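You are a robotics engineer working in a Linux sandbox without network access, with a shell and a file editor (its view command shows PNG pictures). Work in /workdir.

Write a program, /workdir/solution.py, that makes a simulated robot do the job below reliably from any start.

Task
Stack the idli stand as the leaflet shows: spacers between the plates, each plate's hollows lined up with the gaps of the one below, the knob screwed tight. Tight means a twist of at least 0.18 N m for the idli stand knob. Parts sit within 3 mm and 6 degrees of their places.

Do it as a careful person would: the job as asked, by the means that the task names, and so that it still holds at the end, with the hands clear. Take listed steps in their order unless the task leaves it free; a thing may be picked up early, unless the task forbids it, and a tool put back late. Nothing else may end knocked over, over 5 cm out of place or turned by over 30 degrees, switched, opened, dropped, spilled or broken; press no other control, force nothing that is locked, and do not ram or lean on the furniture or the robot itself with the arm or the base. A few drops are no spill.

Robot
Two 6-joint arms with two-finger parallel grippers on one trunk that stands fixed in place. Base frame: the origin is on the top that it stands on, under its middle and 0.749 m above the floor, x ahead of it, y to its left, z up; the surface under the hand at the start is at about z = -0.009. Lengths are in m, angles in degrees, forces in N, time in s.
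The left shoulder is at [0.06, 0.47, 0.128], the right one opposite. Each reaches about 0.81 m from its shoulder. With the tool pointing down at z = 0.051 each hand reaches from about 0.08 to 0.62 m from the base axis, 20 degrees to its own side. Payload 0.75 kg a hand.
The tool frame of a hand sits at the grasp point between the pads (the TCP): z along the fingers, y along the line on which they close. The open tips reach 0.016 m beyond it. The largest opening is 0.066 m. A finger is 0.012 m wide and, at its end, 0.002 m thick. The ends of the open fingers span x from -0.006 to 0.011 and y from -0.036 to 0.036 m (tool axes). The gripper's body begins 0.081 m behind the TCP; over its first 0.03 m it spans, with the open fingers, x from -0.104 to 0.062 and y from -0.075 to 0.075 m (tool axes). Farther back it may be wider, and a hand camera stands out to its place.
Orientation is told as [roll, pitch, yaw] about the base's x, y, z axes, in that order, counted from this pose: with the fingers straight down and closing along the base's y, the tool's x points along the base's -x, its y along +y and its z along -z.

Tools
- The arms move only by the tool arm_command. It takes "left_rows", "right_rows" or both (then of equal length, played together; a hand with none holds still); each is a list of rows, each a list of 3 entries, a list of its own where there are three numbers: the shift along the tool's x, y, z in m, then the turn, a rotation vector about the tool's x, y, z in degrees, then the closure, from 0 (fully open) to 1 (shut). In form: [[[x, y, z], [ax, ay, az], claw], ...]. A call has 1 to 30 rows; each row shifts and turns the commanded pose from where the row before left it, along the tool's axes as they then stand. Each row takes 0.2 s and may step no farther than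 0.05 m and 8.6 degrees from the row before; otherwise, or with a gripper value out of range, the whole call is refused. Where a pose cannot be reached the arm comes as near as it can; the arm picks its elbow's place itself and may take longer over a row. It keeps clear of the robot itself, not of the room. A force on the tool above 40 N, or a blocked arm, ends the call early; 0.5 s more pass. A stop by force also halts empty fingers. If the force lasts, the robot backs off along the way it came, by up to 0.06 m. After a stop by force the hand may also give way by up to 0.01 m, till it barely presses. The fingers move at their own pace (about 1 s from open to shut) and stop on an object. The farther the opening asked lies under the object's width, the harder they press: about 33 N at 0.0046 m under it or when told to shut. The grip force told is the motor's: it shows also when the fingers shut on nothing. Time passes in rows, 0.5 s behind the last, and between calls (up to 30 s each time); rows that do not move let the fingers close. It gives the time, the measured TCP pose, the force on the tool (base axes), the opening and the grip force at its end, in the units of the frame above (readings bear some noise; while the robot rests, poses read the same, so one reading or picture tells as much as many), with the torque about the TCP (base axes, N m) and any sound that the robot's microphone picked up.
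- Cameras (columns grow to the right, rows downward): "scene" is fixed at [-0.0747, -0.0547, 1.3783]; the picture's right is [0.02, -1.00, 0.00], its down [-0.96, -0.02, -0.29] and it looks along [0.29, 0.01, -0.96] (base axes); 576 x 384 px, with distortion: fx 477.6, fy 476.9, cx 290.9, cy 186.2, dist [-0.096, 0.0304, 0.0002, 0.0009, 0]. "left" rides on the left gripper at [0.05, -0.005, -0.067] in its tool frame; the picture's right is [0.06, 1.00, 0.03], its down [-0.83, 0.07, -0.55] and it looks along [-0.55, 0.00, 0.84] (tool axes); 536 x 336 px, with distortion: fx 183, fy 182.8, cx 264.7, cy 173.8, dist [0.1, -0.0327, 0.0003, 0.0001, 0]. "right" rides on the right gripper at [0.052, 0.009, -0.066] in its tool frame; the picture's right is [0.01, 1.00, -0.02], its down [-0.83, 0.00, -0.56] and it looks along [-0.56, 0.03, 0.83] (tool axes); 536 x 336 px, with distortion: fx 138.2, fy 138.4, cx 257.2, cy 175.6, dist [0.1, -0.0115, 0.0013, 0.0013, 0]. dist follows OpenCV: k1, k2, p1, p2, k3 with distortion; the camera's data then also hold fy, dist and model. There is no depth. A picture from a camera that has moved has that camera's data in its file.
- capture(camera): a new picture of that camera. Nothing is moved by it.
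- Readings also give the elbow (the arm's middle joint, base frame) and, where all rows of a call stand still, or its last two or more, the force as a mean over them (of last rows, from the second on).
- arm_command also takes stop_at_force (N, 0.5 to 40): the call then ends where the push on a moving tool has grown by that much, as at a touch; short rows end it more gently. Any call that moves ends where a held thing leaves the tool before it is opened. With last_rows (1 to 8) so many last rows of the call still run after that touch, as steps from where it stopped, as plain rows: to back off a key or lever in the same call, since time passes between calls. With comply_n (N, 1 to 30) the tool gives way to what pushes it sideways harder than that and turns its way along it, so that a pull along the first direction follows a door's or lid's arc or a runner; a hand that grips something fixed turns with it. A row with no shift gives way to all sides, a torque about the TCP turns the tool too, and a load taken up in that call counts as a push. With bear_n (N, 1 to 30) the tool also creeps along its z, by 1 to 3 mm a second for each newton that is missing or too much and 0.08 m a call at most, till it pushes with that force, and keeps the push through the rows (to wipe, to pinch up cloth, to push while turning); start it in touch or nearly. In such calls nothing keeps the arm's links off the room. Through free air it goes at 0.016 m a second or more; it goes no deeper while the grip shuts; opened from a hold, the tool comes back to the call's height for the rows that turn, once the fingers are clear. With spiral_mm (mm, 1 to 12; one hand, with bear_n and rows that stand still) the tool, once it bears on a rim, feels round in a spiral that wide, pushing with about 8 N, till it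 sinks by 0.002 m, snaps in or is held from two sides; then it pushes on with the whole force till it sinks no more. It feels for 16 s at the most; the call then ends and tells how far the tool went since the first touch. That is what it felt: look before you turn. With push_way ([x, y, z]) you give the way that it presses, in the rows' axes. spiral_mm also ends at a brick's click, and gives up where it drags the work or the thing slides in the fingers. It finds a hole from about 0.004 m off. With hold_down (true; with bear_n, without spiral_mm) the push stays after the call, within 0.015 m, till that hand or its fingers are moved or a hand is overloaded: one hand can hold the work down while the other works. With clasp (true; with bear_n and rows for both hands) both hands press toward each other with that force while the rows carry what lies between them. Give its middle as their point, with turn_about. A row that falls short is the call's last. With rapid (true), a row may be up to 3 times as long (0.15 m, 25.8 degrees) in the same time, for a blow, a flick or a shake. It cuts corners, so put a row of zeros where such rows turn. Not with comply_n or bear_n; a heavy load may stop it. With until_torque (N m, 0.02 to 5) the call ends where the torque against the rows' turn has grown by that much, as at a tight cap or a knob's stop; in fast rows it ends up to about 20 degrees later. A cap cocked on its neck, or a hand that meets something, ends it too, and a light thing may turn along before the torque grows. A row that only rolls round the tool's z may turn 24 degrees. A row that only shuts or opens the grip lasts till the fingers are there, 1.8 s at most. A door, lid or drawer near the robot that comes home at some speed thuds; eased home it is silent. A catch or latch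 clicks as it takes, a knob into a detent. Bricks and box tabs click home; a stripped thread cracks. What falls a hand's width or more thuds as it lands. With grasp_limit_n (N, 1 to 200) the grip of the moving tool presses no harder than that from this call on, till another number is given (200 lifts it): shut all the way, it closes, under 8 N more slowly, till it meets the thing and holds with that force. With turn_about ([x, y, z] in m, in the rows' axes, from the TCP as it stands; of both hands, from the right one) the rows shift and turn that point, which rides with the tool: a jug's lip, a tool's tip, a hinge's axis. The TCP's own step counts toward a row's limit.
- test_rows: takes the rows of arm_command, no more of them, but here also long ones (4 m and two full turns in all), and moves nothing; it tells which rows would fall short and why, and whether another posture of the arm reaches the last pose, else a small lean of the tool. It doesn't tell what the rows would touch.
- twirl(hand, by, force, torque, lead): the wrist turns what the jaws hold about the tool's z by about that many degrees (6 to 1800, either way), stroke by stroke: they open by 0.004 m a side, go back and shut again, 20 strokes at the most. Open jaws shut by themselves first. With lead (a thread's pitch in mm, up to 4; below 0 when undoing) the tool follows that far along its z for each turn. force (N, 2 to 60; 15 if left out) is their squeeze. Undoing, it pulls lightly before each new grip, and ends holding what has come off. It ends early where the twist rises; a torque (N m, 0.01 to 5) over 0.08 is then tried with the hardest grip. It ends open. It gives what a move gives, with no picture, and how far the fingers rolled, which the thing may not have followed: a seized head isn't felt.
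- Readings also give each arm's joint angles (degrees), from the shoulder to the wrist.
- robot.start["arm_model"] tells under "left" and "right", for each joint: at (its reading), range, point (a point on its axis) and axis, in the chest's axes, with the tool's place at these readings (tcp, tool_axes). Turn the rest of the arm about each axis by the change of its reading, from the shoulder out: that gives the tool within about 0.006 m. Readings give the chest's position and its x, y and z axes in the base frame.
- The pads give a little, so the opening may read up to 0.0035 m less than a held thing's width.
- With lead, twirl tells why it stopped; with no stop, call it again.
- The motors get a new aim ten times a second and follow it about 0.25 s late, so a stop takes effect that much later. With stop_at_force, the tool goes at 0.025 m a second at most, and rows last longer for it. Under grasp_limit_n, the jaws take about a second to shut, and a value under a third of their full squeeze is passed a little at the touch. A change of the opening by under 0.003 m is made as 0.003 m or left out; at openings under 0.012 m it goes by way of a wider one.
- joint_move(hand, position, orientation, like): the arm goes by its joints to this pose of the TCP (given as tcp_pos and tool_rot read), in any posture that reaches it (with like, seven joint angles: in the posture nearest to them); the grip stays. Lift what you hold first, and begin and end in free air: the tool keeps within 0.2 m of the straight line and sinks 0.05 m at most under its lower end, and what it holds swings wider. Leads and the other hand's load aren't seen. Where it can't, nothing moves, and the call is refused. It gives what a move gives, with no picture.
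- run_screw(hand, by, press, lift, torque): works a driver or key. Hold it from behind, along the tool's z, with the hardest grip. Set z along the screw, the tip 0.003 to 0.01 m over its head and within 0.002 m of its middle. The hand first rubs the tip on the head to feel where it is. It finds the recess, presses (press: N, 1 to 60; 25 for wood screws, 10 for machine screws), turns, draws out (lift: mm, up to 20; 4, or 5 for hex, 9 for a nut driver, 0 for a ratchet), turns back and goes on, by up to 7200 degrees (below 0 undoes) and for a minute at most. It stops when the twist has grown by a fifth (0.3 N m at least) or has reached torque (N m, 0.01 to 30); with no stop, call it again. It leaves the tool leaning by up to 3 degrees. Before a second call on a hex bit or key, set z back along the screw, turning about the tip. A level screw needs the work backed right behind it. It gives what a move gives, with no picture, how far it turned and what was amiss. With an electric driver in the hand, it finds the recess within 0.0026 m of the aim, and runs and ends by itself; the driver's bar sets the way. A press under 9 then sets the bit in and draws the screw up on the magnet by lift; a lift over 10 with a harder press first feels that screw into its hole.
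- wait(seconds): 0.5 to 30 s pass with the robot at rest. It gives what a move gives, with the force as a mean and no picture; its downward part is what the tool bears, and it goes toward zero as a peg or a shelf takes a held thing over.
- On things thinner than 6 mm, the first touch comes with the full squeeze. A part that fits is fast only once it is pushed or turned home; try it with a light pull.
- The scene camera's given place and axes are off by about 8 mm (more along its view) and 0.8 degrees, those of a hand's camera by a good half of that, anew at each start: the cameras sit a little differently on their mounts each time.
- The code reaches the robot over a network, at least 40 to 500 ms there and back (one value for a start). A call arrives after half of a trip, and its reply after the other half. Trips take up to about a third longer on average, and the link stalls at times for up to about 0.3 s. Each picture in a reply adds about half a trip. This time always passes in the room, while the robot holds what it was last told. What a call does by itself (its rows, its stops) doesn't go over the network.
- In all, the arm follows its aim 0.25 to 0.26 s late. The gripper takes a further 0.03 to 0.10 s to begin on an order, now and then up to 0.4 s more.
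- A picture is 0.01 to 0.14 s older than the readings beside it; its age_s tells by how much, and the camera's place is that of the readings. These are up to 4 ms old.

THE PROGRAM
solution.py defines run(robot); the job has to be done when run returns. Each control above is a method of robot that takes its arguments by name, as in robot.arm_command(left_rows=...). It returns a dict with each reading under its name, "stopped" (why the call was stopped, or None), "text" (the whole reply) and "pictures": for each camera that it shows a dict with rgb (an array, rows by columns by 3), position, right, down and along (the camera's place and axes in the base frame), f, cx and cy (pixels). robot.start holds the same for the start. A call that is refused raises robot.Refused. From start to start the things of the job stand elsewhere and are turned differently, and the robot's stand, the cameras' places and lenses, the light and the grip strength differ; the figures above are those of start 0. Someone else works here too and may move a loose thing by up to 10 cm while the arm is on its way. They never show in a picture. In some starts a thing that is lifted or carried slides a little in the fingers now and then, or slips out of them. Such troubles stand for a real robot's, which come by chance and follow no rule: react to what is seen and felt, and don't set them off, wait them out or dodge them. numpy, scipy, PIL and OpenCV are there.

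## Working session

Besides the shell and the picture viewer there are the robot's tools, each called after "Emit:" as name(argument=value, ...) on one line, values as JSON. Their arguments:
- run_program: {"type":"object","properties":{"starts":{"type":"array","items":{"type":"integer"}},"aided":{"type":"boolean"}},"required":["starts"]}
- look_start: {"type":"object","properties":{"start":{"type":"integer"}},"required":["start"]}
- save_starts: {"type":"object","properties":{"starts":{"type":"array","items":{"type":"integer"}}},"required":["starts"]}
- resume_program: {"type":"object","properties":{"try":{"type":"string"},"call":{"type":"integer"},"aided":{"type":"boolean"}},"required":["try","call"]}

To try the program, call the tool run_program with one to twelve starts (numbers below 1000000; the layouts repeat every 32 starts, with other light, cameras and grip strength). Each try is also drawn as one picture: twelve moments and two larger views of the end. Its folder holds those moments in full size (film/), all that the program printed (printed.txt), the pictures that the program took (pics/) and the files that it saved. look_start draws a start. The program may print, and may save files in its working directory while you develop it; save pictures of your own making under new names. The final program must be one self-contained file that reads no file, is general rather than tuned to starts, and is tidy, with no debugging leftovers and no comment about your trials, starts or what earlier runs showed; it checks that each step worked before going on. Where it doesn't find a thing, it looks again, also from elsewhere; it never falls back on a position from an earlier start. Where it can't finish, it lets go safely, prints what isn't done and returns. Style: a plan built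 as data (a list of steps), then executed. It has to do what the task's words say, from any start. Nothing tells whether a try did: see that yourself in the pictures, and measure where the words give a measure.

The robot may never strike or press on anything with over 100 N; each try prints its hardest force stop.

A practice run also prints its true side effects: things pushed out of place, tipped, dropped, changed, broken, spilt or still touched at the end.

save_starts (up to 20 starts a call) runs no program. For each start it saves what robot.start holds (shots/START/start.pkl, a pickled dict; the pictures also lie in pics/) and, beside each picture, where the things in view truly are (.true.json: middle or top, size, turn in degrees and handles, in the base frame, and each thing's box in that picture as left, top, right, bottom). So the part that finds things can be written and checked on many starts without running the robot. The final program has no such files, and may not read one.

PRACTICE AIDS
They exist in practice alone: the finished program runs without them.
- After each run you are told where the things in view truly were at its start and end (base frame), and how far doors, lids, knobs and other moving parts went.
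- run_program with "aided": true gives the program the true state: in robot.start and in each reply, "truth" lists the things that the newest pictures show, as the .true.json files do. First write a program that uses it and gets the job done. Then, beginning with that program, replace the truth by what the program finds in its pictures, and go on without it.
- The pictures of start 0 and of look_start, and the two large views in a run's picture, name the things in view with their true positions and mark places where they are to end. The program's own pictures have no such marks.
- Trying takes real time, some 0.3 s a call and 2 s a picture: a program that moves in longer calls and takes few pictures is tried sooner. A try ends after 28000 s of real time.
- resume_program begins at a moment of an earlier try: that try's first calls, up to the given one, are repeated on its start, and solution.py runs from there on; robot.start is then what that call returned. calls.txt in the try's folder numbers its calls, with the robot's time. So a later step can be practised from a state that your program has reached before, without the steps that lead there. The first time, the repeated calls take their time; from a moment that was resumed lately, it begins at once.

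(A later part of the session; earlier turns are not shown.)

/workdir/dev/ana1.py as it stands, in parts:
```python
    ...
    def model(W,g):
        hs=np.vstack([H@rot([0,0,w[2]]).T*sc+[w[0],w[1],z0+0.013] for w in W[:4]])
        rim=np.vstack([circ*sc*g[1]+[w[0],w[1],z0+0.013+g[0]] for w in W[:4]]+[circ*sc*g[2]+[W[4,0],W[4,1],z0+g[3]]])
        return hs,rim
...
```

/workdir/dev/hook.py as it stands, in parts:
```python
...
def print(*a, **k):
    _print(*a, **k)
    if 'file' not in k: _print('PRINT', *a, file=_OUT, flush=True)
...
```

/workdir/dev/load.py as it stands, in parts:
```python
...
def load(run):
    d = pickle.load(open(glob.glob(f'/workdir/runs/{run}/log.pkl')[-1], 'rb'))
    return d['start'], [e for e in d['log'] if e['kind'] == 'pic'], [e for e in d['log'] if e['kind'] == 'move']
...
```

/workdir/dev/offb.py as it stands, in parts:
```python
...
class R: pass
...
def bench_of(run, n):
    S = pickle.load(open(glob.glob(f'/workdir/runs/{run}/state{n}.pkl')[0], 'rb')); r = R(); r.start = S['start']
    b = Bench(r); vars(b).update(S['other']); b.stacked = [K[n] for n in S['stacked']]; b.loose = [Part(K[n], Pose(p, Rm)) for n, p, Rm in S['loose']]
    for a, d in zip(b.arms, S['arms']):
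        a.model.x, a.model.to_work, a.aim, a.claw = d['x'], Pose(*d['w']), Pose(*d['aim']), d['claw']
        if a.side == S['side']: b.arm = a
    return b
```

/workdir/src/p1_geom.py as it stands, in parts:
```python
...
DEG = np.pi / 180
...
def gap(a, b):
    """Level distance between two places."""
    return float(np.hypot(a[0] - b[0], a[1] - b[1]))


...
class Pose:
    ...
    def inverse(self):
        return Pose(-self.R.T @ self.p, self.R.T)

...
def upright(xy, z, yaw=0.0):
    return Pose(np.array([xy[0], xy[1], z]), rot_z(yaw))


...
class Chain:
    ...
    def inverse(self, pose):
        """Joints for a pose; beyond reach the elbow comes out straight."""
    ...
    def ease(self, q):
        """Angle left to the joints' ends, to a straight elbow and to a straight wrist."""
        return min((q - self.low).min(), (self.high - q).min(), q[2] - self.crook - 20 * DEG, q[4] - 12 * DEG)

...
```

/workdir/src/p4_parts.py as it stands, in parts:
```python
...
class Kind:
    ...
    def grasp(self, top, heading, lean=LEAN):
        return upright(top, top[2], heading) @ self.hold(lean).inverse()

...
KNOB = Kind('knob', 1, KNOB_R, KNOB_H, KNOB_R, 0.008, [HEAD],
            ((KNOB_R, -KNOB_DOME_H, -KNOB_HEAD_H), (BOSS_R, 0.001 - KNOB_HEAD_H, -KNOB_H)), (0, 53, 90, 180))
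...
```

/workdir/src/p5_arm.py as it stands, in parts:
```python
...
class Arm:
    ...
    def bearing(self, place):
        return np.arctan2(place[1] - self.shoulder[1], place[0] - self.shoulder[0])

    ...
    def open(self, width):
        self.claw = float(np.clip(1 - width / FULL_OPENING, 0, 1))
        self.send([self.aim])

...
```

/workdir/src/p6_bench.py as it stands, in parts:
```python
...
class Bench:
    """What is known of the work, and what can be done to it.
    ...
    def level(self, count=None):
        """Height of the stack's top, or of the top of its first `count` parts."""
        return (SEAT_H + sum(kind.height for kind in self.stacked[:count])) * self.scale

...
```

```bash
cd /workdir && cat src/p2_view.py src/p3_plate.py
```

```text
# ---------------------------------------------------------------- pictures

# One finger in tool axes, counted from its pad: the outline that the hand camera
# sees near the tip, and corners that enclose all of it.
FINGER_OUTLINE = np.array([[12.6, 18.0, -20], [5.1, 3.3, 16], [5.1, 0.5, 16], [-4.7, 0.5, 16], [-24.2, 5.8, -40]]) / 1000
FINGER_HULL = np.array([[x * side, y, z] for side in (-1, 1) for x, y, z in (
    (5.5, 0, 16), (5.5, 3.5, 16), (18, 3, -20), (15, 18, -20), (31, 6, -56), (31, 30, -56), (24, 6, -85), (24, 30, -85))]) / 1000


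def both_fingers(points, opening):
    return [(points + [PAD_X, opening / 2, 0]) * [1, side, 1] for side in (-1, 1)]


def sample(image, uv, outside=None):
    mode = dict(mode='nearest') if outside is None else dict(mode='constant', cval=outside)
    return ndimage.map_coordinates(image, [uv[..., 1], uv[..., 0]], order=1, **mode)


def camera_pose(picture):
    u, _, vt = np.linalg.svd(np.array([picture['right'], picture['down'], picture['along']], float).T)
    return Pose(np.array(picture['position'], float), u @ vt)


@dataclass
class Edges:
    """Edge points found in a picture for some of a model's points."""
    index: np.ndarray
    uv: np.ndarray
    normal: np.ndarray

    def only(self, wanted):
        keep = wanted[self.index]
        return Edges(self.index[keep], self.uv[keep], self.normal[keep])

    def misses(self, uv):
        return ((uv[self.index] - self.uv) * self.normal).sum(1)


class View:
    """A hand camera's picture with the joints at which it was taken."""

    def __init__(self, picture, model, opening):
        self.model, self.opening = model, opening
        self.rgb = np.asarray(picture['rgb'], np.float32)
        self.focal = np.array([picture['f'], picture.get('fy', picture['f'])])
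        self.centre = np.array([picture['cx'], picture['cy']])
        self.dist = np.array(picture.get('dist', np.zeros(5)), float)
        r = np.linspace(0, 3, 61)
        self.widest = r[np.argmax(r * self.bulge(r * r))] - 0.05
        self.q = model.chain.inverse(camera_pose(picture) @ model.told_mount.inverse())
        self.place()

    grey = cached_property(lambda self: self.rgb[..., :2].mean(2))
    bright = cached_property(lambda self: self.rgb.max(2))
    steel = cached_property(lambda self: self.rgb.min(2))
    blue = property(lambda self: (self.rgb[..., 2] - self.rgb[..., 0]) / (self.rgb[..., 2] + self.rgb[..., 0] + 20))

    @cached_property
    def tint(self):
        """How coloured each pixel is, from 0 for steel and black to 1 for the board and the table."""
        cast = np.median(self.blue[self.steel >= np.percentile(self.steel, 94)])
        return np.minimum(np.abs(self.blue - np.clip(cast, -0.13, 0.13)) / 0.3, 1)

    @cached_property
    def grain(self):
        """Edges as complex numbers of twice their normal's angle, and of size 1 where they are clear."""
        down, right = np.gradient(blur(np.log(self.rgb + 30), 0.8), axis=(0, 1))
        return ndimage.gaussian_filter(((right + 1j * down) ** 2).sum(2) / ((right ** 2 + down ** 2).sum(2) + 0.0025), 1)

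    def place(self):
        """Work out where the camera was, and what the fingers hide, from the calibration."""
        self.tool = self.model.tool(self.q)
        self.pose = self.tool @ self.model.mount()
        self.clear = np.pad(np.ones(np.subtract(self.grey.shape, 6), np.float32), 3)
        for corners in both_fingers(FINGER_HULL, self.opening):
            self.hide(self.tool(corners))

    def hide(self, corners):
        """Leave out what lies behind the convex body with these corners."""
        share = np.linspace(0, 1, 12)[:, None, None, None]
        uv = self.project((share * corners[:, None] + (1 - share) * corners).reshape(-1, 3))
        hull = cv2.convexHull(uv.astype(np.int32))
        cv2.fillConvexPoly(self.clear, hull, 0)
        cv2.polylines(self.clear, [hull], True, 0, 4)

    def bulge(self, r2):
        return 1 + r2 * (self.dist[0] + r2 * (self.dist[1] + r2 * self.dist[4]))

    def pixels(self, c):
        """Pixels of points given in the camera's axes."""
        xy = c[..., :2] / np.maximum(c[..., 2], np.hypot(c[..., 0], c[..., 1]) / self.widest + 1e-9)[..., None]
        x, y = xy[..., 0], xy[..., 1]
        r2, (p1, p2) = x * x + y * y, self.dist[2:4]
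        skew = np.stack([2 * p1 * x * y + p2 * (r2 + 2 * x * x), p1 * (r2 + 2 * y * y) + 2 * p2 * x * y], -1)
        return (xy * self.bulge(r2)[..., None] + skew) * self.focal + self.centre

    def project(self, points):
        return self.pixels((points - self.pose.p) @ self.pose.R)

    def shows(self, points):
        c = (points - self.pose.p) @ self.pose.R
        ahead = c[..., 2] * self.widest > np.hypot(c[..., 0], c[..., 1])
        return ahead & (sample(self.clear, self.pixels(c), 0) > 0.9)

    def flatten(self, pose, half, step):
        """A grid on the xy plane of `pose`: its points, their pixels, and which are in sight."""
        nx, ny = np.round(np.broadcast_to(half, 2) / step).astype(int)
        points = pose(np.mgrid[-nx:nx + 1, -ny:ny + 1, 0:1][..., 0].transpose(1, 2, 0) * step)
        return points, self.project(points), self.shows(points)


def find_edges(image, uv, normal, reach, least, either_way=False):
    """Where `image` falls most steeply along each normal, within `reach` pixels."""
    steps = np.arange(-reach - 1, reach + 1.01, 0.2)
    lines = uv[:, None] + normal[:, None] * steps[:, None]
    fall = -5 * ndimage.gaussian_filter1d(sample(image, lines), 3, axis=1, order=1, mode='nearest')
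    if either_way:
        fall = np.abs(fall)
    rows, best = np.arange(len(uv)), fall[:, 5:-5].argmax(1) + 5
    found = lines[rows, best]
    good = (fall[rows, best] > least) & (best > 5) & (best < len(steps) - 6)
    good &= ((found > 2) & (found < np.array(image.shape[::-1]) - 3)).all(1)
    return Edges(rows, found, normal).only(good)


def loop_edges(image, uv, reach, least, either_way=False):
    """Edges of a patch, given by pixels round it, that is brighter than what lies beyond."""
    along = np.roll(uv, -1, 0) - np.roll(uv, 1, 0)
    return find_edges(image, uv, unit(np.c_[-along[:, 1], along[:, 0]]), reach, least, either_way)


def around(image, radius, n=8):
    """The image as seen `radius` cells away in n directions."""
    size = image.shape[::-1]
    return np.array([cv2.warpAffine(image, np.array([[1, 0, -y], [0, 1, -x]]), size, borderMode=cv2.BORDER_REPLICATE)
                     for x, y, _ in ring(n, radius)])


def blur(image, sigma):
    return cv2.GaussianBlur(image, (0, 0), sigma)


def peaks(score, least, spacing):
    """Cells where the score has a local top, best first."""
    cells = np.argwhere((score > least) & (score == ndimage.maximum_filter(score, spacing)))
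    return cells[np.argsort(-score[tuple(cells.T)])]


def finger_outline(opening):
    """Points on both fingers' outlines, and a neighbour of each along the outline."""
    points, neighbours = [], []
    for side, corners in zip((1, -1), both_fingers(FINGER_OUTLINE, opening)):
        for a, b, n in ((0, 1, 20), (2, 3, 6), (3, 4, 20)):
            share = np.linspace(0, 1, n + 2)[1:-1, None]
            points.append(corners[a] + share * (corners[b] - corners[a]))
            neighbours.append(points[-1] + 0.01 * side * (corners[b] - corners[a]))
    return np.vstack(points), np.vstack(neighbours)


def fit_mount(views, told):
    """How the camera truly sits on the hand, from the fingers' outlines in its pictures."""
    outlines = [finger_outline(view.opening) for view in views]

    def drawn(x):
        to_camera = told.nudged(x).inverse()
        for view, (points, neighbours) in zip(views, outlines):
            uv = view.pixels(to_camera(points))
            along = unit(view.pixels(to_camera(neighbours)) - uv)
            yield view, uv, np.c_[-along[:, 1], along[:, 0]]

    shifts = np.mgrid[-16:17:2, -16:17:2, -16:17:2].reshape(3, -1).T / 1000
    score = -20 * (shifts ** 2).sum(1)
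    for (view, _, inward), (points, _) in zip(drawn(np.zeros(6)), outlines):
        uv = view.pixels((points - told.p - shifts[:, None]) @ told.R)
        light = np.log(np.clip(blur(view.bright, 1.2), 20, 130))
        score += np.clip(sample(light, uv - 3 * inward) - sample(light, uv + 3 * inward), -0.5, 0.5).mean(1)
    x = np.r_[shifts[score.argmax()], 0, 0, 0]
    for reach in (6, 4, 2, 2):
        found = [find_edges(view.bright, uv, inward, reach, 5) for view, uv, inward in drawn(x)]

        def misses(x):
            return np.concatenate([edges.misses(uv) for edges, (_, uv, _) in zip(found, drawn(x))])

        x, covariance = solve(lambda x: soften(misses(x), reach / 5) / 0.8, x, [0.005] * 3 + [0.007] * 3)
    if (np.abs(misses(x)) < 0.8).sum() < 0.5 * sum(len(points) for points, _ in outlines):
        raise Trouble('the fingers do not show clearly in the hand camera')
    return x, covariance


# ---------------------------------------------------------------- plates

# A plate's frame sits in the middle of its sheet; its x and y run through the gaps.
STEAM_HOLES = np.vstack([np.array([[59.8, 0, 0], [69, 7.9, 0], [69, -7.9, 0]]) @ rot_z(k * np.pi / 2).T for k in range(4)]) / 1000
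LIP = ring(72, PLATE_R, RIM_H - SHEET_H)


@dataclass
class PlateSighting:
    """What one picture shows of one plate."""
    view: View
    holes: np.ndarray
    hole_uv: np.ndarray
    rim: Edges
    pose: Pose = None
    support: float = 0  # the share of its holes and rim that is found

    def misses(self, seen, scale):
        """Pixel errors of the holes and of the rim for a plate posed `seen` in the camera's axes."""
        holes = self.view.pixels(seen(STEAM_HOLES[self.holes] * scale)) - self.hole_uv
        return holes, self.rim.misses(self.view.pixels(seen(LIP * scale)))

    def residuals(self, seen, scale, width=0.5):
        holes, rim = self.misses(seen, scale)
        return np.r_[soften(holes.ravel(), width) / 0.25, soften(rim, width) / 0.8]


def dark_spots(view, pose, half, step=0.001):
    """Places on the xy plane of `pose` that look like steam holes."""
    points, uv, seen = view.flatten(pose, half, step)
    light = np.log(sample(view.grey, uv) + 15)
    fine = blur(light, 0.001 / step)
    depth = around(fine, 0.0052 / step).min(0) - fine
    bowl = blur(light, 0.003 / step) - blur(light, 0.0015 / step)
    seen = ndimage.minimum_filter(seen, int(0.006 / step), mode='constant')
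    cells = peaks(bowl, 0.01, 5)
    cells = cells[(seen & (depth > 0.09))[tuple(cells.T)]][:150]
    spots = []
    for i, j in cells:
        offset = [(a - c) / (2 * (a - 2 * b + c) - 1e-9) for a, b, c in (bowl[i - 1:i + 2, j], bowl[i, j - 1:j + 2])]
        spots.append(points[i, j] + pose.R[:, :2] @ offset * step)
    return np.array(spots).reshape(-1, 3)


def plate_guesses(spots, pose, scale, tolerance=0.005):
    """Plate poses on the xy plane of `pose` that explain many of the spots, best first."""
    flat = pose.inverse()(spots) @ [1, 1j, 0]
    pattern = STEAM_HOLES @ [scale, 1j * scale, 0]
    apart = np.abs(flat[:, None] - flat)
    guesses = []
    for a, b in np.argwhere(np.abs(apart - abs(pattern[1] - pattern[2])) < 0.004):
        turn = (flat[a] - flat[b]) / apart[a, b] / 1j
        middle = (flat[a] + flat[b]) / 2
        if np.abs(flat - (middle + turn * (pattern[0] - pattern[1].real))).min() > 0.004:
            continue
        turns = turn * np.exp(1j * DEG * np.arange(-14, 15, 2))
        centres = middle - turns * pattern[1].real
        misses = np.abs((centres[:, None] + turns[:, None] * pattern)[..., None] - flat).min(2)
        votes = (1 / (1 + (misses / tolerance) ** 4)).sum(1)
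        best = votes.argmax()
        guesses.append((votes[best], centres[best], turns[best]))
    kept = []
    for votes, centre, turn in sorted(guesses, key=lambda guess: -guess[0]):
        if votes > 3.8 and all(abs(centre - other) > 0.03 for other, _ in kept):
            kept.append((centre, turn))
    return [pose @ upright([centre.real, centre.imag], 0, np.angle(turn)) for centre, turn in kept]


def fit_plate(view, guess, scale, slack=1.0):
    """Fit a plate near `guess`; None if the picture does not bear it out."""
    x = np.zeros(6)
    spread = [0.02, 0.02, 0.004 * slack, 0.02 * slack, 0.02 * slack, 0.2]
    to_camera = view.pose.inverse()
    per_metre = view.focal[0] / np.linalg.norm(guess.p - view.pose.p)
    for tolerance in (0.007, 0.004, 0.0025):
        pose = guess.nudged(x)
        spots = dark_spots(view, pose, 0.085)
        if len(spots) < 3:
            return None
        apart = np.linalg.norm(pose(STEAM_HOLES * scale)[:, None] - spots, axis=2)
        holes = np.flatnonzero(apart.min(1) < tolerance)
        edge = pose(LIP * scale)
        rim = loop_edges(view.steel, view.project(edge), max(2.0, tolerance * per_metre), 8).only(view.shows(edge))
        sighting = PlateSighting(view, holes, view.project(spots[apart.argmin(1)[holes]]), rim)
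        width = max(0.5, tolerance * per_metre / 8)
        x, _ = solve(lambda x: sighting.residuals(to_camera @ guess.nudged(x), scale, width), x, spread)
    sighting.pose = guess.nudged(x)
    hole_misses, rim_misses = sighting.misses(to_camera @ sighting.pose, scale)
    good_holes, good_rim = (np.linalg.norm(hole_misses, axis=1) < 1.5).sum(), (np.abs(rim_misses) < 1.2).sum()
    sighting.support = (good_holes / len(STEAM_HOLES) + good_rim / len(LIP)) / 2
    return sighting if good_holes >= 4 and good_rim >= 12 and sighting.support > 0.33 else None


def find_plates(view, plane, half, scale, slack=1.0):
    """All plates that lie about on the xy plane of `plane`, within `half` of its origin."""
    found = []
    for guess in plate_guesses(dark_spots(view, plane, half), plane, scale)[:6]:
        if all(gap(guess.p, other.pose.p) > 0.08 for other in found):
            sighting = fit_plate(view, guess, scale, slack)
            if sighting:
                found.append(sighting)
    return found


class Model:
    """Where one arm's tool and camera truly are, learnt from the plates it has seen.

    Its numbers: joint offsets (0:6), give of the joints under the hand's weight (6:12),
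    tilt of the stand (12:14), the camera's mount (14:20), the board's height and the parts' scale.
    """
    SPREAD = np.array([1e-5, 0.02, 0.02, 0.04, 0.04, 0.04] + [1e-5, 0.02, 0.02, 0.05, 0.05, 1e-5] + [0.012] * 2
                      + [0.05] * 6 + [0.01, 0.03])
    MEAN = np.array([0.0] * 9 + [-0.03, -0.03] + [0.0] * 9 + [0.008, 1.0])

    def __init__(self, chain, told_mount):
        self.chain, self.told_mount = chain, told_mount
        self.forget()

    scale = property(lambda self: self.x[21])

    def forget(self):
        self.x = self.MEAN.copy()
        self.set_mount(np.zeros(6), np.eye(6) * 0.006 ** 2)
        self.tracks = []
        self.to_work = upright((0, 0), 0.0)

    def set_mount(self, mount, covariance):
        self.x[14:20] = self.finger_mount = mount
        self.finger_weight = np.linalg.inv(np.linalg.cholesky(covariance + np.diag([0.0003] * 3 + [0.001] * 3) ** 2))

    def stand(self, x):
        R = rot([x[12], x[13], 0.0])
        return self.to_work @ Pose(self.chain.shoulder - R @ self.chain.shoulder - x[20] * UP, R)

    def mount(self, x=None):
        return self.told_mount.nudged((self.x if x is None else x)[14:20])

    def tool(self, q, x=None):
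        x = self.x if x is None else x
        return self.stand(x) @ self.chain.forward(q + x[:6] + x[6:12] * self.chain.levers(q))

    def joints(self, pose):
        q = self.chain.inverse(self.stand(self.x).inverse() @ pose) - self.x[:6]
        return q - self.x[6:12] * self.chain.levers(q)

    def learn(self, view, tolerance):
        """Take in the plates that the view shows on the board, and fit the model anew."""
        view.place()
        slack = 4 if sum(len(track['seen']) for track in self.tracks) < 3 else 2
        sightings = find_plates(view, upright(view.tool.p, SHEET_H * self.scale), 0.25, self.scale, slack)
        if not sightings:
            return
        for sighting in sightings:
            pose = sighting.pose
            for track in self.tracks:
                x, y, yaw = track['place']
                if gap(pose.p, (x, y)) < tolerance and abs(wrap(pose.yaw - yaw, np.pi / 2)) < 8 * DEG:
                    track['seen'].append((sighting, np.round((pose.yaw - yaw) / (np.pi / 2)) * np.pi / 2))
                    break
            else:
                self.tracks.append(dict(place=np.r_[pose.p[:2], pose.yaw], seen=[(sighting, 0.0)]))
        n = len(self.x)
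        places = np.concatenate([track['place'] for track in self.tracks])

        def residuals(z):
            mount, to_camera = self.mount(z), {}
            out = [self.finger_weight @ (z[14:20] - self.finger_mount)]
            for track, place in zip(self.tracks, z[n:].reshape(-1, 3)):
                for sighting, quarter in track['seen']:
                    if sighting.view not in to_camera:
                        to_camera[sighting.view] = (self.tool(sighting.view.q, z) @ mount).inverse()
                    plate = upright(place, SHEET_H * z[21], place[2] + quarter)
                    out.append(sighting.residuals(to_camera[sighting.view] @ plate, z[21], 1.0))
            return np.concatenate(out)

        z, _ = solve(residuals, np.r_[self.x, places], np.r_[self.SPREAD, np.full(len(places), 0.3)], np.r_[self.MEAN, places])
        self.x = z[:n]
        for track, place in zip(self.tracks, z[n:].reshape(-1, 3)):
            track['place'] = place
```

```bash
cd /workdir && cat dev/build.sh dev/ed.py dev/sum.py dev/offb.py dev/seg.sh; echo ------; cat dev/trace.py | head -120; echo -----; cat dev/hook.py
```

```text
#!/bin/sh
# build.sh [experiment] : concatenates the parts (and the hook)
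cd /workdir
if [ "$1" = final ]; then cat src/p*.py > solution.py
elif [ -f "dev/$1.py" ]; then cat src/p*.py dev/$1.py dev/hook.py > solution.py
elif [ "$1" = inj ]; then cat src/p*.py dev/hook.py dev/trace.py dev/inject.py > solution.py
else (cat src/p*.py; echo "VERBOSE = ${1:-1}"; cat dev/hook.py dev/trace.py) > solution.py; fi
python -m pyflakes solution.py 2>/dev/null || python -m py_compile solution.py; wc -l solution.py
def sub(f, a, b):
    s = open(f).read(); assert s.count(a) == 1, (f, a, s.count(a)); open(f, 'w').write(s.replace(a, b))
P1, P2, P3, P4, P5, P6 = ['/workdir/src/' + n for n in 'p1_geom.py p2_view.py p3_plate.py p4_parts.py p5_arm.py p6_bench.py'.split()]
"""sum.py RUN : one block per start with troubles and the last fits"""
import sys,glob,re
for d in sorted(glob.glob('/workdir/runs/%s_*'%sys.argv[1])):
    L=open(d+'/trace.txt').read().split('\n')
    print(d.split('/')[-1], 'relay',sum('> put_down' in l for l in L),'lineup',sum('> grip_on_rod' in l for l in L),'retry',sum('< sight_held' in l for l in L)-sum('> thread' in l for l in L))
    for l in L:
        if l.startswith('!') or 'Error' in l: print('     ',l[:160])
exec(open('/workdir/dev/load.py').read())
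class R: pass
Arm.reaches = lambda self, pose: gap(pose.p, self.shoulder) > (0.175 if pose.R[2,2]<-0.95 or pose.R[:2,2]@(pose.p-self.shoulder)[:2]<-0.02 else 0.2)
K = {k.name: k for k in (PLATE, SPACER, KNOB)}
def bench_of(run, n):
    S = pickle.load(open(glob.glob(f'/workdir/runs/{run}/state{n}.pkl')[0], 'rb')); r = R(); r.start = S['start']
    b = Bench(r); vars(b).update(S['other']); b.stacked = [K[n] for n in S['stacked']]; b.loose = [Part(K[n], Pose(p, Rm)) for n, p, Rm in S['loose']]
    for a, d in zip(b.arms, S['arms']):
        a.model.x, a.model.to_work, a.aim, a.claw = d['x'], Pose(*d['w']), Pose(*d['aim']), d['claw']
        if a.side == S['side']: b.arm = a
    return b
#!/bin/sh
# seg.sh RUN PATTERN BEFORE AFTER : the trace round the first match, compacted
grep -m1 -B$3 -A$4 "$2" /workdir/runs/$1/trace.txt | sed -e 's/  */ /g' -e 's/^ m \(.\) [a-z_]*\//\1 /' | cut -c1-${5:-170}
------
def _f(x):
    if isinstance(x, Pose): return '<%s y%.1f t%.1f>' % ((x.p * 1000).round(1), x.yaw / DEG, x.tilt / DEG)
    if isinstance(x, Part): return x.kind.name + _f(x.top)
    if isinstance(x, Grasp): return '%s %s score %.1f askew %.0f lean %.0f reach %.2f' % (x.arm.side, _f(x.part), x.score, (x.heading - x.arm.bearing(x.part.top.p)) / DEG, x.lean / DEG, gap(x.arm.shoulder, x.part.top.p))
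    if isinstance(x, Kind): return x.name
    if isinstance(x, Arm): return x.side
    if isinstance(x, (float, np.floating)): return '%.4g' % x
    if isinstance(x, (tuple, list)): return '(' + ', '.join(map(_f, x)) + ')'
    if isinstance(x, (np.ndarray, str, int, type(None), np.bool_)): return str(x)
    return '.'
def _truth():
    T = next((e['truth'] for e in _LOG[::-1] if e['kind'] == 'pic'), None) or []
    return ' '.join('%s%s%d/%s' % (t['name'].split()[-1][:2], (np.array(t['centre']) * 1000).round().astype(int), t['yaw'], t.get('tilt')) for t in T if t['centre'][2] > 0.035 and t['name'].split()[-1] in ('plate', 'spacer', 'knob', 'foot'))
def _wrap(owner, name, before=False, after=None):
    f = owner[name] if isinstance(owner, dict) else getattr(owner, name, None)
    if f is None: return
    def _g(*a, **k):
        if before: _p('>', name, _f(a[1:]), 't', _T[0])
        try: r = f(*a, **k)
        except Trouble as e:
            if not hasattr(e, 'seen'): e.seen = 1; _p('! TROUBLE in', name, e)
            raise
        if after: _p('  <', name, after(a, r))
        return r
    if isinstance(owner, dict): owner[name] = _g
    else: setattr(owner, name, _g)
for _n in 'add pick put_down set_upright search_plates thread tighten take_stock make_safe feel_for_lost_part grip_on_rod'.split(): _wrap(Bench, _n, True)
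_wrap(Bench, 'calibrate', True, lambda a, r: 'x %s edges %s' % (a[0].arm.model.x.round(3), a[0].edges))
_wrap(Bench, 'list_parts', False, lambda a, r: _f(a[0].loose))
_wrap(Bench, 'sight_held', False, lambda a, r: _f(a[0].held.top.p * 1000) + ' TRUE ' + _truth())
_wrap(Bench, 'sight_top_plate', False, lambda a, r: _f(r) + ' want z %.1f' % (1000 * a[0].level(2 * a[0].stacked.count(PLATE) - 1)) + ' TRUE ' + _truth())
_wrap(globals(), 'fit_outlines', False, lambda a, r: _f(r[0]) + ' d%s %s' % (((r[0].p - a[2].p) * 1000).round(1), r[1].round(1)))
_wrap(globals(), 'find_rod', False, lambda a, r: '%s d%s %.2f' % ((r[0] * 1000).round(1), ((r[0] - a[1]) * 1000).round(1), r[1]))
_add = Bench.sight_top_plate
def _save(self, *a):
    r = _add(self, *a)
    state = dict(stacked=[k.name for k in self.stacked], loose=[(p.kind.name, p.top.p, p.top.R) for p in self.loose], side=self.arm.side,
                 other={k: v for k, v in vars(self).items() if k not in ('arms', 'arm', 'loose', 'stacked', 'sighted', 'held', 'screw')},
                 arms=[dict(x=m.model.x, w=(m.model.to_work.p, m.model.to_work.R), aim=(m.aim.p, m.aim.R), claw=m.claw) for m in self.arms], start=dict(self.arm.robot.start))
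    _pickle.dump(state, open('state%d.pkl' % len(self.stacked), 'wb')); _p('  STATE', len(self.stacked), 't', _T[0])
    return r
Bench.sight_top_plate = _save
_wrap(globals(), 'find_fallen', False, lambda a, r: _f(r) + ' views %d' % len(a[0]))

_gather = Bench.gather
def _igather(self, kind):
    for a in self.arms: self.park(a)
    T = self.arm.robot.capture(camera='scene').get('truth') or []; _LOG.append(dict(kind='scene'))
    _p('! LIES', [(t['name'].split()[-1], t['centre'], t['tilt']) for t in T if t['name'].split()[-1] in ('plate', 'spacer', 'knob') and t['tilt'] > 1])
    return _gather(self, kind)
Bench.gather = _igather

_ms = Bench.make_safe
def _ims(self):
    _p('! AT', (self.arm.pose.p * 1000).round(), self.carried and self.carried.part.kind.name); return _ms(self)
Bench.make_safe = _ims
-----


# ---- development hook
import pickle as _pickle, time as _time, traceback as _tb, sys as _sys
np.set_printoptions(precision=4, suppress=True, linewidth=220)
_LOG = []; _T = [0]; _OUT = open('trace.txt', 'w')
def _p(*a): print(*a, file=_OUT, flush=True)
_print = print
def print(*a, **k):
    _print(*a, **k)
    if 'file' not in k: _print('PRINT', *a, file=_OUT, flush=True)
_run = run
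_note = Arm.note
def _by(n=4):
    f, o = _sys._getframe(2), []
    while f and len(o) < n:
        if not f.f_code.co_name.startswith('_'): o.append(f.f_code.co_name)
        f = f.f_back
    return '/'.join(o[::-1])
def _hlook(self):
    r = self.robot.capture(camera=self.side)
    _LOG.append(dict(kind='pic', side=self.side, pic=r['pictures'][self.side], truth=r.get('truth'), opening=self.opening, x=self.model.x.copy(), w=(self.model.to_work.p, self.model.to_work.R), t=_T[0], by=_by()))
    _p('   [pic %d %s call %d]' % (sum(e['kind'] == 'pic' for e in _LOG) - 1, _by(1), len(_LOG) - 2))
    return View(r['pictures'][self.side], self.model, self.opening)
def _hnote(self, r):
    _note(self, r); _T[0] = r['t']
    _LOG.append(dict(kind='move', side=self.side, r={k: v for k, v in r.items() if k != 'pictures'}, aim=(self.aim.p, self.aim.R), x=self.model.x.copy(), by=_by(5)))
    _p('      m', self.side[0], _by(4)[:-5], r['t'], (self.pose.p * 1000).round(1), 'lead', ((self.wish.p - self.pose.p) * 1000).round(1), 'F', r[self.side + '_wrist_force'], 'M', self.twist, 'op', self.opening, r.get('stopped') or '', {k: v for k, v in r.items() if not k.startswith(('left_', 'right_', 'chest', 'left joints', 'right joints')) and k not in ('t', 'text', 'truth', 'pictures', 'stopped')} or '', 'OUT OF REACH' * ('out of reach' in r.get('text', '')))
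Arm.look, Arm.note = _hlook, _hnote
def run(robot):
    try:
        _run(robot)
    except Exception:
        _p(_tb.format_exc()); _print(_tb.format_exc()[-150:])
    finally:
        _pickle.dump(dict(log=_LOG, start=dict(robot.start)), open('log.pkl', 'wb'))
```

```bash
cd /workdir && python dev/sum.py 033 && grep -n "> tighten" runs/033_start117/trace.txt | head -3 && sh dev/seg.sh 033_start117 "> tighten" 0 40 190 | head -50; cat dev/plansim.py; cat dev/load.py
```

```text
033_start109 relay 0 lineup 0 retry 0
033_start111 relay 0 lineup 0 retry 0
033_start112 relay 2 lineup 0 retry 0
033_start114 relay 3 lineup 1 retry 4
      ! TROUBLE in thread the knob does not go onto the rod
      ! AT [  3.   2. 242.] knob
      ! LIES []
      ! TROUBLE in add no knob is found that a hand can take
      ! AT [ 26.  26. 236.] None
      ! LIES []
      ! TROUBLE in add no knob is found that a hand can take
      ! AT [ 26.  25. 238.] None
      ! LIES []
      ! TROUBLE in add no knob is found that a hand can take
      ! AT [ 24.  23. 235.] None
      ! LIES []
      ! TROUBLE in list_parts the right hand cannot get there
      ! AT [-135. -150.   82.] None
      ! LIES []
      ! TROUBLE in list_parts the right hand cannot get there
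      ! AT [-137. -149.   86.] None
033_start116 relay 0 lineup 0 retry 0
033_start117 relay 0 lineup 0 retry 0
      ! TROUBLE in tighten the fingers did not close on the knob
      ! AT [  0.  -5. 218.] None
      ! TROUBLE in make_safe the right hand cannot get there
      ! AT [ -25. -129.  252.] None
      ! TROUBLE in make_safe the right hand cannot get there
      ! AT [ -26. -131.  250.] None
      ! TROUBLE in make_safe the right hand cannot get there
579:> tighten () t 506.8
> tighten () t 506.8
r travel/go 508.1 [ 2.5 1.9 243.9] lead [ 0.3 -0.6 -3.9] F [-1.1, -0.2, 1.0] M -0.03 op 0.0659 
 [pic 91 sight_top_plate call 450]
 < fit_outlines <[ -0.3 0.8 171. ] y0.0 t0.0> d[-0.6 0.1 0.5] [1.]
 < fit_outlines <[ -1.1 0.2 171.2] y-44.1 t0.5> d[-1.4 -0.5 0.6] [1. 0.8 0.7 0.8 0.8]
 < sight_top_plate <[ -1.1 0.2 171.2] y-44.1 t0.5> want z 170.6 TRUE pl[321 -23 51]-90/0 sp[321 -22 71]51/0 pl[320 -23 129]2/0 sp[321 -23 109]-70/0 pl[320 -23 90]-45/0 sp[321 -23 148]-175/0 
 STATE 8 t 508.1
r travel/go 510.2 [ 5.5 -5.4 215.4] lead [-6.5 4.1 0.6] F [-1.7, -4.3, -1.3] M 0.09 op 0.0659 
r lower/go 511.2 [ -3. 2.7 214.5] lead [-2.2 1.2 -2.7] F [-0.8, -3.2, -0.5] M 0.12 op 0.0659 
r lower/go 512.3 [ -3. 6.6 200.8] lead [ 0.7 -5.5 7. ] F [2.8, 6.0, -0.3] M -0.11 op 0.0659 
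r tighten/open 513.3 [ -5.2 6.1 199.8] lead [ 2.9 -5. 8. ] F [-2.8, -1.3, -3.3] M -0.13 op 0.0464 
r tighten/go 517.6 [ 2.7 -3.6 208.5] lead [-2.2 -1.9 8.4] F [5.1, 9.2, 2.7] M -0.13 op 0.0461 
r close_on/open 519.0 [ 0.1 -5.2 218.4] lead [ 0.5 -0.3 -1.5] F [-3.4, -4.9, -2.8] M -0.12 op 0.0 
! TROUBLE in tighten the fingers did not close on the knob
PRINT tighten the knob: the fingers did not close on the knob
! AT [ 0. -5. 218.] None
> make_safe () t 519.0
r release/open 520.1 [ 3. -5.3 215.9] lead [-2.5 -0.2 1. ] F [2.6, 2.7, 1.5] M -0.02 op 0.037 
r rise/go 520.9 [ 0.5 -7.9 219.5] lead [-0.2 -1.5 6.7] F [-2.6, -2.1, -2.8] M -0.07 op 0.037 
r travel/go 522.8 [ -25.1 -128.7 251.5] lead [ -16.9 -324.7 18.4] F [5.7, 6.1, 4.0] M -0.08 op 0.037 {'right hand out of reach, approached as far as the arm can': 'row 7 (row 7: joint 6 at i
! TROUBLE in make_safe the right hand cannot get there
PRINT let go: the right hand cannot get there
! AT [ -25. -129. 252.] None
> make_safe () t 522.8
r release/open 523.5 [ -25.3 -129.1 251.3] lead [0.2 0.4 0.2] F [3.8, 5.0, 1.2] M -0.07 op 0.037 
r rise/go 524.3 [ -25.6 -129.3 250.7] lead [0.3 0.2 0.6] F [4.7, 7.9, 3.2] M -0.04 op 0.037 
r travel/go 525.2 [ -26.5 -130.6 250.5] lead [ -15.5 -322.9 19.5] F [4.3, 6.8, 3.0] M -0.04 op 0.037 {'right hand out of reach, approached as far as the arm can': 'row 2 (row 2: joint 6 at i
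! TROUBLE in make_safe the right hand cannot get there
PRINT let go: the right hand cannot get there
! AT [ -26. -131. 250.] None
> make_safe () t 525.2
r release/open 526.0 [ -26.5 -130.6 250.5] lead [0. 0. 0.] F [2.5, 3.3, 1.2] M -0.06 op 0.037 
r rise/go 526.7 [ -26.5 -130.6 250.5] lead [-0. -0. -0.] F [2.1, 4.0, 0.4] M -0.04 op 0.037 
r travel/go 527.7 [ -26.7 -130.8 250.5] lead [ -15.3 -322.7 19.5] F [3.4, 5.4, 0.8] M -0.05 op 0.037 {'right hand out of reach, approached as far as the arm can': 'row 2 (row 2: joint 6 at i
! TROUBLE in make_safe the right hand cannot get there
PRINT let go: the right hand cannot get there
r travel/go 528.6 [ -27.4 -131.8 251.1] lead [ -14.6 -321.7 18.9] F [4.6, 5.9, 3.4] M -0.05 op 0.037 {'right hand out of reach, approached as far as the arm can': 'row 2 (row 2: joint 6 at i
PRINT clear the hand: the right hand cannot get there
PRINT Not done: tighten the knob, inspect the stand
exec(open('/workdir/dev/load.py').read())
import multiprocessing as mp
class R: pass
Arm.reaches = lambda self, pose: gap(pose.p, self.shoulder) > (0.175 if pose.R[2,2]<-0.95 or pose.R[:2,2]@(pose.p-self.shoulder)[:2]<-0.02 else 0.2)
def sim(a):
    s, seed = a; rng = np.random.default_rng(seed * 100 + s)
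    r = R(); r.start = pickle.load(open(f'/workdir/shots/{s}/start.pkl', 'rb'))
    T = json.load(open(glob.glob(f'/workdir/shots/{s}/pics/*scene.true.json')[0])); T = T if isinstance(T, list) else T['things']
    for f in glob.glob(f'/workdir/shots/{s}/pics/*t.true.json'):
        U = json.load(open(f)); U = U if isinstance(U, list) else U['things']
        T += [u for u in U if all(u['centre'] != t['centre'] for t in T)]
    foot = next(t for t in T if 'foot' in t['name']); W = upright(foot['centre'], foot['foot_top_z'][0], (foot['yaw'] + 90) * DEG).inverse()
    b = Bench(r); b.edges = np.array([-0.105, 0.182]); sc = next(t for t in T if 'plate' in t['name'])['size'][0] / 0.1622
    for arm in b.arms: arm.model.x[20] = 0; arm.model.x[21] = sc; arm.model.to_work = W; arm.model.x[1:6] = rng.normal(0, 0.015, 5)
    for t in T:
        for k in (PLATE, SPACER, KNOB):
            if t['name'].endswith(k.name): b.loose.append(Part(k, upright(W(t['centre']), k.height * sc, t['yaw'] * DEG + W.yaw)))
    for k, nom in ((PLATE, [(-15,305),(100,150),(105,-150),(-25,-300)]), (SPACER, [(-60,175),(-65,110),(-70,-115)]), (KNOB, [(-62,-170)])):
        while b.missing(k):
            p = max(np.array(nom) / 1000, key=lambda p: min([gap(p, o.top.p) for o in b.loose if o.kind is k] + [1])); b.loose.append(Part(k, upright(p, k.height * sc, 1.0)))
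    out = '%2d L%.2f R%.2f ' % (s, gap(b.arms[0].shoulder, b.rod), gap(b.arms[1].shoulder, b.rod)); t0 = time.time()
    for n, kind in enumerate([PLATE, SPACER] * 3 + [PLATE, KNOB]):
        yaw = n * np.pi / 8 if kind is PLATE else None
        for tries in range(3):
            g = b.choose(kind, yaw)
            if g: break
            try: h, place = b.relay(kind) if 'yaw' not in Bench.relay.__code__.co_varnames else b.relay(kind, yaw)
            except Trouble as e: return out + ' NO RELAY'
            b.loose.remove(h.part)
            if isinstance(place, Part): place = best(b.grasps(h.arm, place, h.lean))
            b.loose.append(Part(kind, upright(place.part.top.p, place.part.top.p[2], h.part.top.yaw + place.heading - h.heading)))
            out += '[%s %d,%d>%d,%d %.1f %.1f] ' % (h.arm.side[0], *h.part.top.p[:2] * 100, *place.part.top.p[:2] * 100, h.score, place.score)
        else: return out + ' FAIL'
        out += '%s%s%.1f ' % (kind.name[0].upper(), g.arm.side[0], g.score); b.loose.remove(g.part); b.stacked.append(kind)
    return out + '%.0fs' % (time.time() - t0)
if __name__ == '__main__':
    with mp.Pool(2) as p:
        for o in p.imap(sim, [(s, int(sys.argv[1])) for s in (map(int, sys.argv[2:]) if sys.argv[2:] else range(32))]): print(o)
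import glob, pickle, sys, time, json
sys.path.insert(0, '/workdir/dev')
from mont import mont
for _f in sorted(glob.glob('/workdir/src/p*.py')): exec(compile(open(_f).read(), _f, 'exec'))
np.set_printoptions(precision=4, suppress=True, linewidth=200)
def model_of(start, h):
    return Model(Chain(start['arm_model'][h], np.array(start['chest position'])), read_pose(start, h).inverse() @ camera_pose(start['pictures'][h]))
def load(run):
    d = pickle.load(open(glob.glob(f'/workdir/runs/{run}/log.pkl')[-1], 'rb'))
    return d['start'], [e for e in d['log'] if e['kind'] == 'pic'], [e for e in d['log'] if e['kind'] == 'move']
def view_of(st, e):
    M = model_of(st, e['side']); M.x = e['x']; M.to_work = Pose(*e['w']) if 'w' in e else M.to_work; return View(e['pic'], M, e['opening'])
def bgr(v): return v.rgb[:, :, ::-1].astype(np.uint8).copy()
def draw(v, outlines, pose, im=None, z=1, col=(0,0,255)):
    im = cv2.resize(bgr(v), None, fx=z, fy=z, interpolation=cv2.INTER_CUBIC) if im is None else im
    for o in outlines:
        for u in v.pixels(o.points(v.pose.inverse() @ pose, v.model.scale)): cv2.circle(im, tuple(np.round((u + .5) * z - .5).astype(int)), 1, col, -1)
    return im
```

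```bash
cd /workdir && cat > /tmp/far.py <<'E'
exec(open('/workdir/dev/offb.py').read())
rows=[]
for s in range(32):
    r = R(); r.start = pickle.load(open(f'/workdir/shots/{s}/start.pkl', 'rb'))
    T = json.load(open(glob.glob(f'/workdir/shots/{s}/pics/*scene.true.json')[0])); T = T if isinstance(T, list) else T['things']
    foot = next(t for t in T if 'foot' in t['name']); W = upright(foot['centre'], foot['foot_top_z'][0], (foot['yaw'] + 90) * DEG).inverse()
    b = Bench(r)
    for arm in b.arms: arm.model.x[20] = 0; arm.model.to_work = W
    a=b.nearest
    rows.append((round(gap(a.shoulder,b.rod),3),s,a.side[0],[round(a.ease(KNOB.grasp(np.r_[0,0,0.215],a.bearing(b.rod),l*DEG))/DEG) for l in (0,2,4,6,8)]))
for r in sorted(rows)[-7:]+sorted(rows)[:3]: print(r)
b=bench_of('033_start117',8); a=b.nearest
print(gap(a.shoulder,b.rod), b.level(), b.scale, a.model.x.round(3))
for z in (0.195,0.205,0.215):
  print(z,[round(a.ease(KNOB.grasp(np.r_[0,0,z],a.bearing(b.rod),l*DEG))/DEG) for l in (0,1,2,4,6,8)])
E
python /tmp/far.py
```

```text
(0.489, 15, 'r', [20, 22, 25, 28, 31])
(0.495, 1, 'r', [15, 18, 21, 25, 28])
(0.503, 0, 'r', [13, 15, 19, 23, 26])
(0.507, 2, 'r', [9, 11, 16, 19, 23])
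(0.517, 21, 'r', [0, 3, 9, 13, 18])
(0.518, 3, 'r', [-3, 1, 7, 12, 16])
(0.522, 13, 'r', [-3, 1, 7, 12, 16])
(0.356, 18, 'r', [38, 40, 42, 44, 47])
(0.371, 8, 'r', [36, 39, 41, 43, 46])
(0.376, 19, 'r', [36, 38, 41, 43, 46])
0.5278149775092826 0.19627115216624025 1.0286748017098546 [ 0.     0.002  0.004  0.05  -0.065 -0.006  0.    -0.008 -0.055  0.07  -0.013  0.    -0.005  0.001  0.003  0.006 -0.008  0.007 -0.003  0.004  0.012  1.029]
0.195 [-2, -1, 3, 8, 13, 18]
0.205 [-9, -8, -3, 4, 10, 15]
0.215 [-19, -19, -12, -1, 6, 11]
```

```bash
cd /workdir; grep -h -B1 -A2 "settle" runs/03[0-3]_*/trace.txt | sed -e 's/  */ /g' | cut -c1-130 | head -24
```

```text
(no output)
```

```bash
cd /workdir && grep -h -B2 -A3 "settle" runs/033_start114/trace.txt runs/032_*/trace.txt | sed -e 's/  */ /g' | cut -c1-130 | head -30; grep -c settle runs/03*/trace.txt | grep -v ":0" | head; sh dev/seg.sh 033_start114 "> make_safe" 0 26 150 | tail -12
```

```text
r travel/go 647.8 [132. -92.7 244.4] lead [ 2.7 -1.2 5.6] F [-6.7, -4.1, -3.7] M 0.09 op 0.0661 
 [pic 95 survey call 539]
r travel/go 650.8 [-57.4 -23.1 243.9] lead [-2.5 -0. 6.1] F [2.6, 4.0, 2.4] M 0.08 op 0.0661 
 [pic 96 survey call 541]
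r travel/go 653.6 [107.1 59.2 243.2] lead [ 2. -1.2 6.8] F [-7.2, -7.7, -5.9] M 0.07 op 0.0661 
 [pic 97 survey call 543]
r travel/go 656.2 [-39.8 116.7 238.7] lead [-3.1 -1.1 11.3] F [4.1, 7.6, 3.4] M 0.07 op 0.0661 
 [pic 98 survey call 545]
r travel/go 658.9 [122.6 124. 241.7] lead [1.5 1.7 8.3] F [-7.5, -8.8, -5.1] M -0.07 op 0.0661 
 [pic 99 survey call 547]
r travel/go 661.5 [ 6. 221.8 241.6] lead [0.5 1.3 8.4] F [-5.3, -10.0, -4.4] M -0.08 op 0.0661 
 [pic 100 survey call 549]
```

```bash
cd /workdir && grep -h -B1 -A3 "make_safe/s " runs/033_start114/trace.txt runs/032_*/trace.txt | sed -e 's/  */ /g' | cut -c1-130 | grep " m " | head -15; python - <<'E'
exec(open('/workdir/dev/load.py').read())
st,P,M=load('033_start114')
for m in M:
    if 'settle' in m['by']: print(m['r']['text'][:600]); break
E
```

```text
 m r park/travel/go 637.8 [ 15.4 -286.2 283.7] lead [ -0.7 -3.6 -13.7] F [-3.9, 1.4, -4.3] M -0.11 op 0.0471 
 m r <genexpr>/attempt/make_safe/s 639.7 [ 15.3 -286.1 282.2] lead [0. 0. 0.] F [1.2, -0.2, 2.8] M 0.01 op 0.0471 
 m r park/travel/go 725.1 [ 14.9 -289. 266.1] lead [-0.2 -0.7 3.9] F [4.7, 1.6, 3.4] M -0.11 op 0.0661 
 m r <genexpr>/attempt/make_safe/s 727.1 [ 15. -288.8 264.9] lead [0. 0. 0.] F [0.9, 0.1, 2.7] M 0.02 op 0.0661 
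 m r park/travel/go 812.5 [ 17.5 -289. 267. ] lead [-2.8 -0.8 3. ] F [4.4, 0.8, 2.5] M -0.01 op 0.0661 
 m r <genexpr>/attempt/make_safe/s 814.5 [ 17.3 -289.2 265.8] lead [0. 0. 0.] F [-0.1, -0.3, 2.4] M 0.02 op 0.0661 
 m r park/travel/go 898.3 [ 17.4 -289.7 266.8] lead [-2.7 -0.1 3.2] F [2.4, 1.0, 1.4] M -0.03 op 0.0661 
 m r <genexpr>/attempt/make_safe/s 900.3 [ 17. -289.7 265.8] lead [0. 0. 0.] F [1.3, -0.2, 2.7] M 0.01 op 0.0661 
 m r park/travel/go 1214.1 [ 13.9 -290.3 265.2] lead [0.8 0.5 4.8] F [-3.8, 0.4, -3.6] M 0.11 op 0.0661 
 m r <genexpr>/attempt/make_safe/s 1216.1 [ 14.1 -290. 264.4] lead [0. 0. 0.] F [-0.1, -0.3, 2.3] M -0.04 op 0.0661 
 m r park/travel/go 1295.7 [ 15. -289.2 263.9] lead [-0.3 -0.5 6.1] F [-3.7, 1.0, -3.6] M 0.09 op 0.0661 
 m r <genexpr>/attempt/make_safe/s 1297.6 [ 15.3 -289.5 263. ] lead [0. 0. 0.] F [0.5, 0.4, 2.4] M -0.01 op 0.0661 
 m r park/travel/go 877.4 [ -7.8 -359.7 274.1] lead [ 2.2 1.7 -4.1] F [4.7, 1.2, 3.5] M -0.13 op 0.066 
 m r <genexpr>/attempt/make_safe/s 879.7 [ -8. -359.6 273.1] lead [0. 0. 0.] F [-0.1, -0.2, 2.9] M -0.04 op 0.066 
 m r sight_top_plate/travel/go 884.1 [ 30.6 20.1 237. ] lead [-1.7 0.4 3. ] F [0.4, 0.5, 1.7] M -0.1 op 0.066 
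t: 639.7
left_tcp_pos: [0.2944, 0.4717, 0.2694]
left_tool_rot: [0.9, 0.0, -0.3]
left_wrist_force: [-2.0, 0.0, -3.3]
left_ft_torque: [-0.03, -0.04, -0.08]
left_opening: 0.0654
left_gripper_force: 0.1
left_joint angles: [0.3, -23.0, 0.0, 105.0, -0.9, 98.0, -0.2]
left_elbow: [-0.002, 0.4699, 0.427]
right_tcp_pos: [0.2989, -0.4738, 0.2842]
right_tool_rot: [-1.7, 0.8, 0.8]
right_wrist_force: [1.2, -0.2, 2.8]
right_ft_torque: [0.0, 0.09, 0.01]
right_opening: 0.0471
right_gripper_force: 0.1
right_joint angles: [0.4, -21.2, 0.0, 100.7, -1.7, 101.4, -0.7]
right_elbow: [0.0069, -0.47, 0.4288]
chest posi
```

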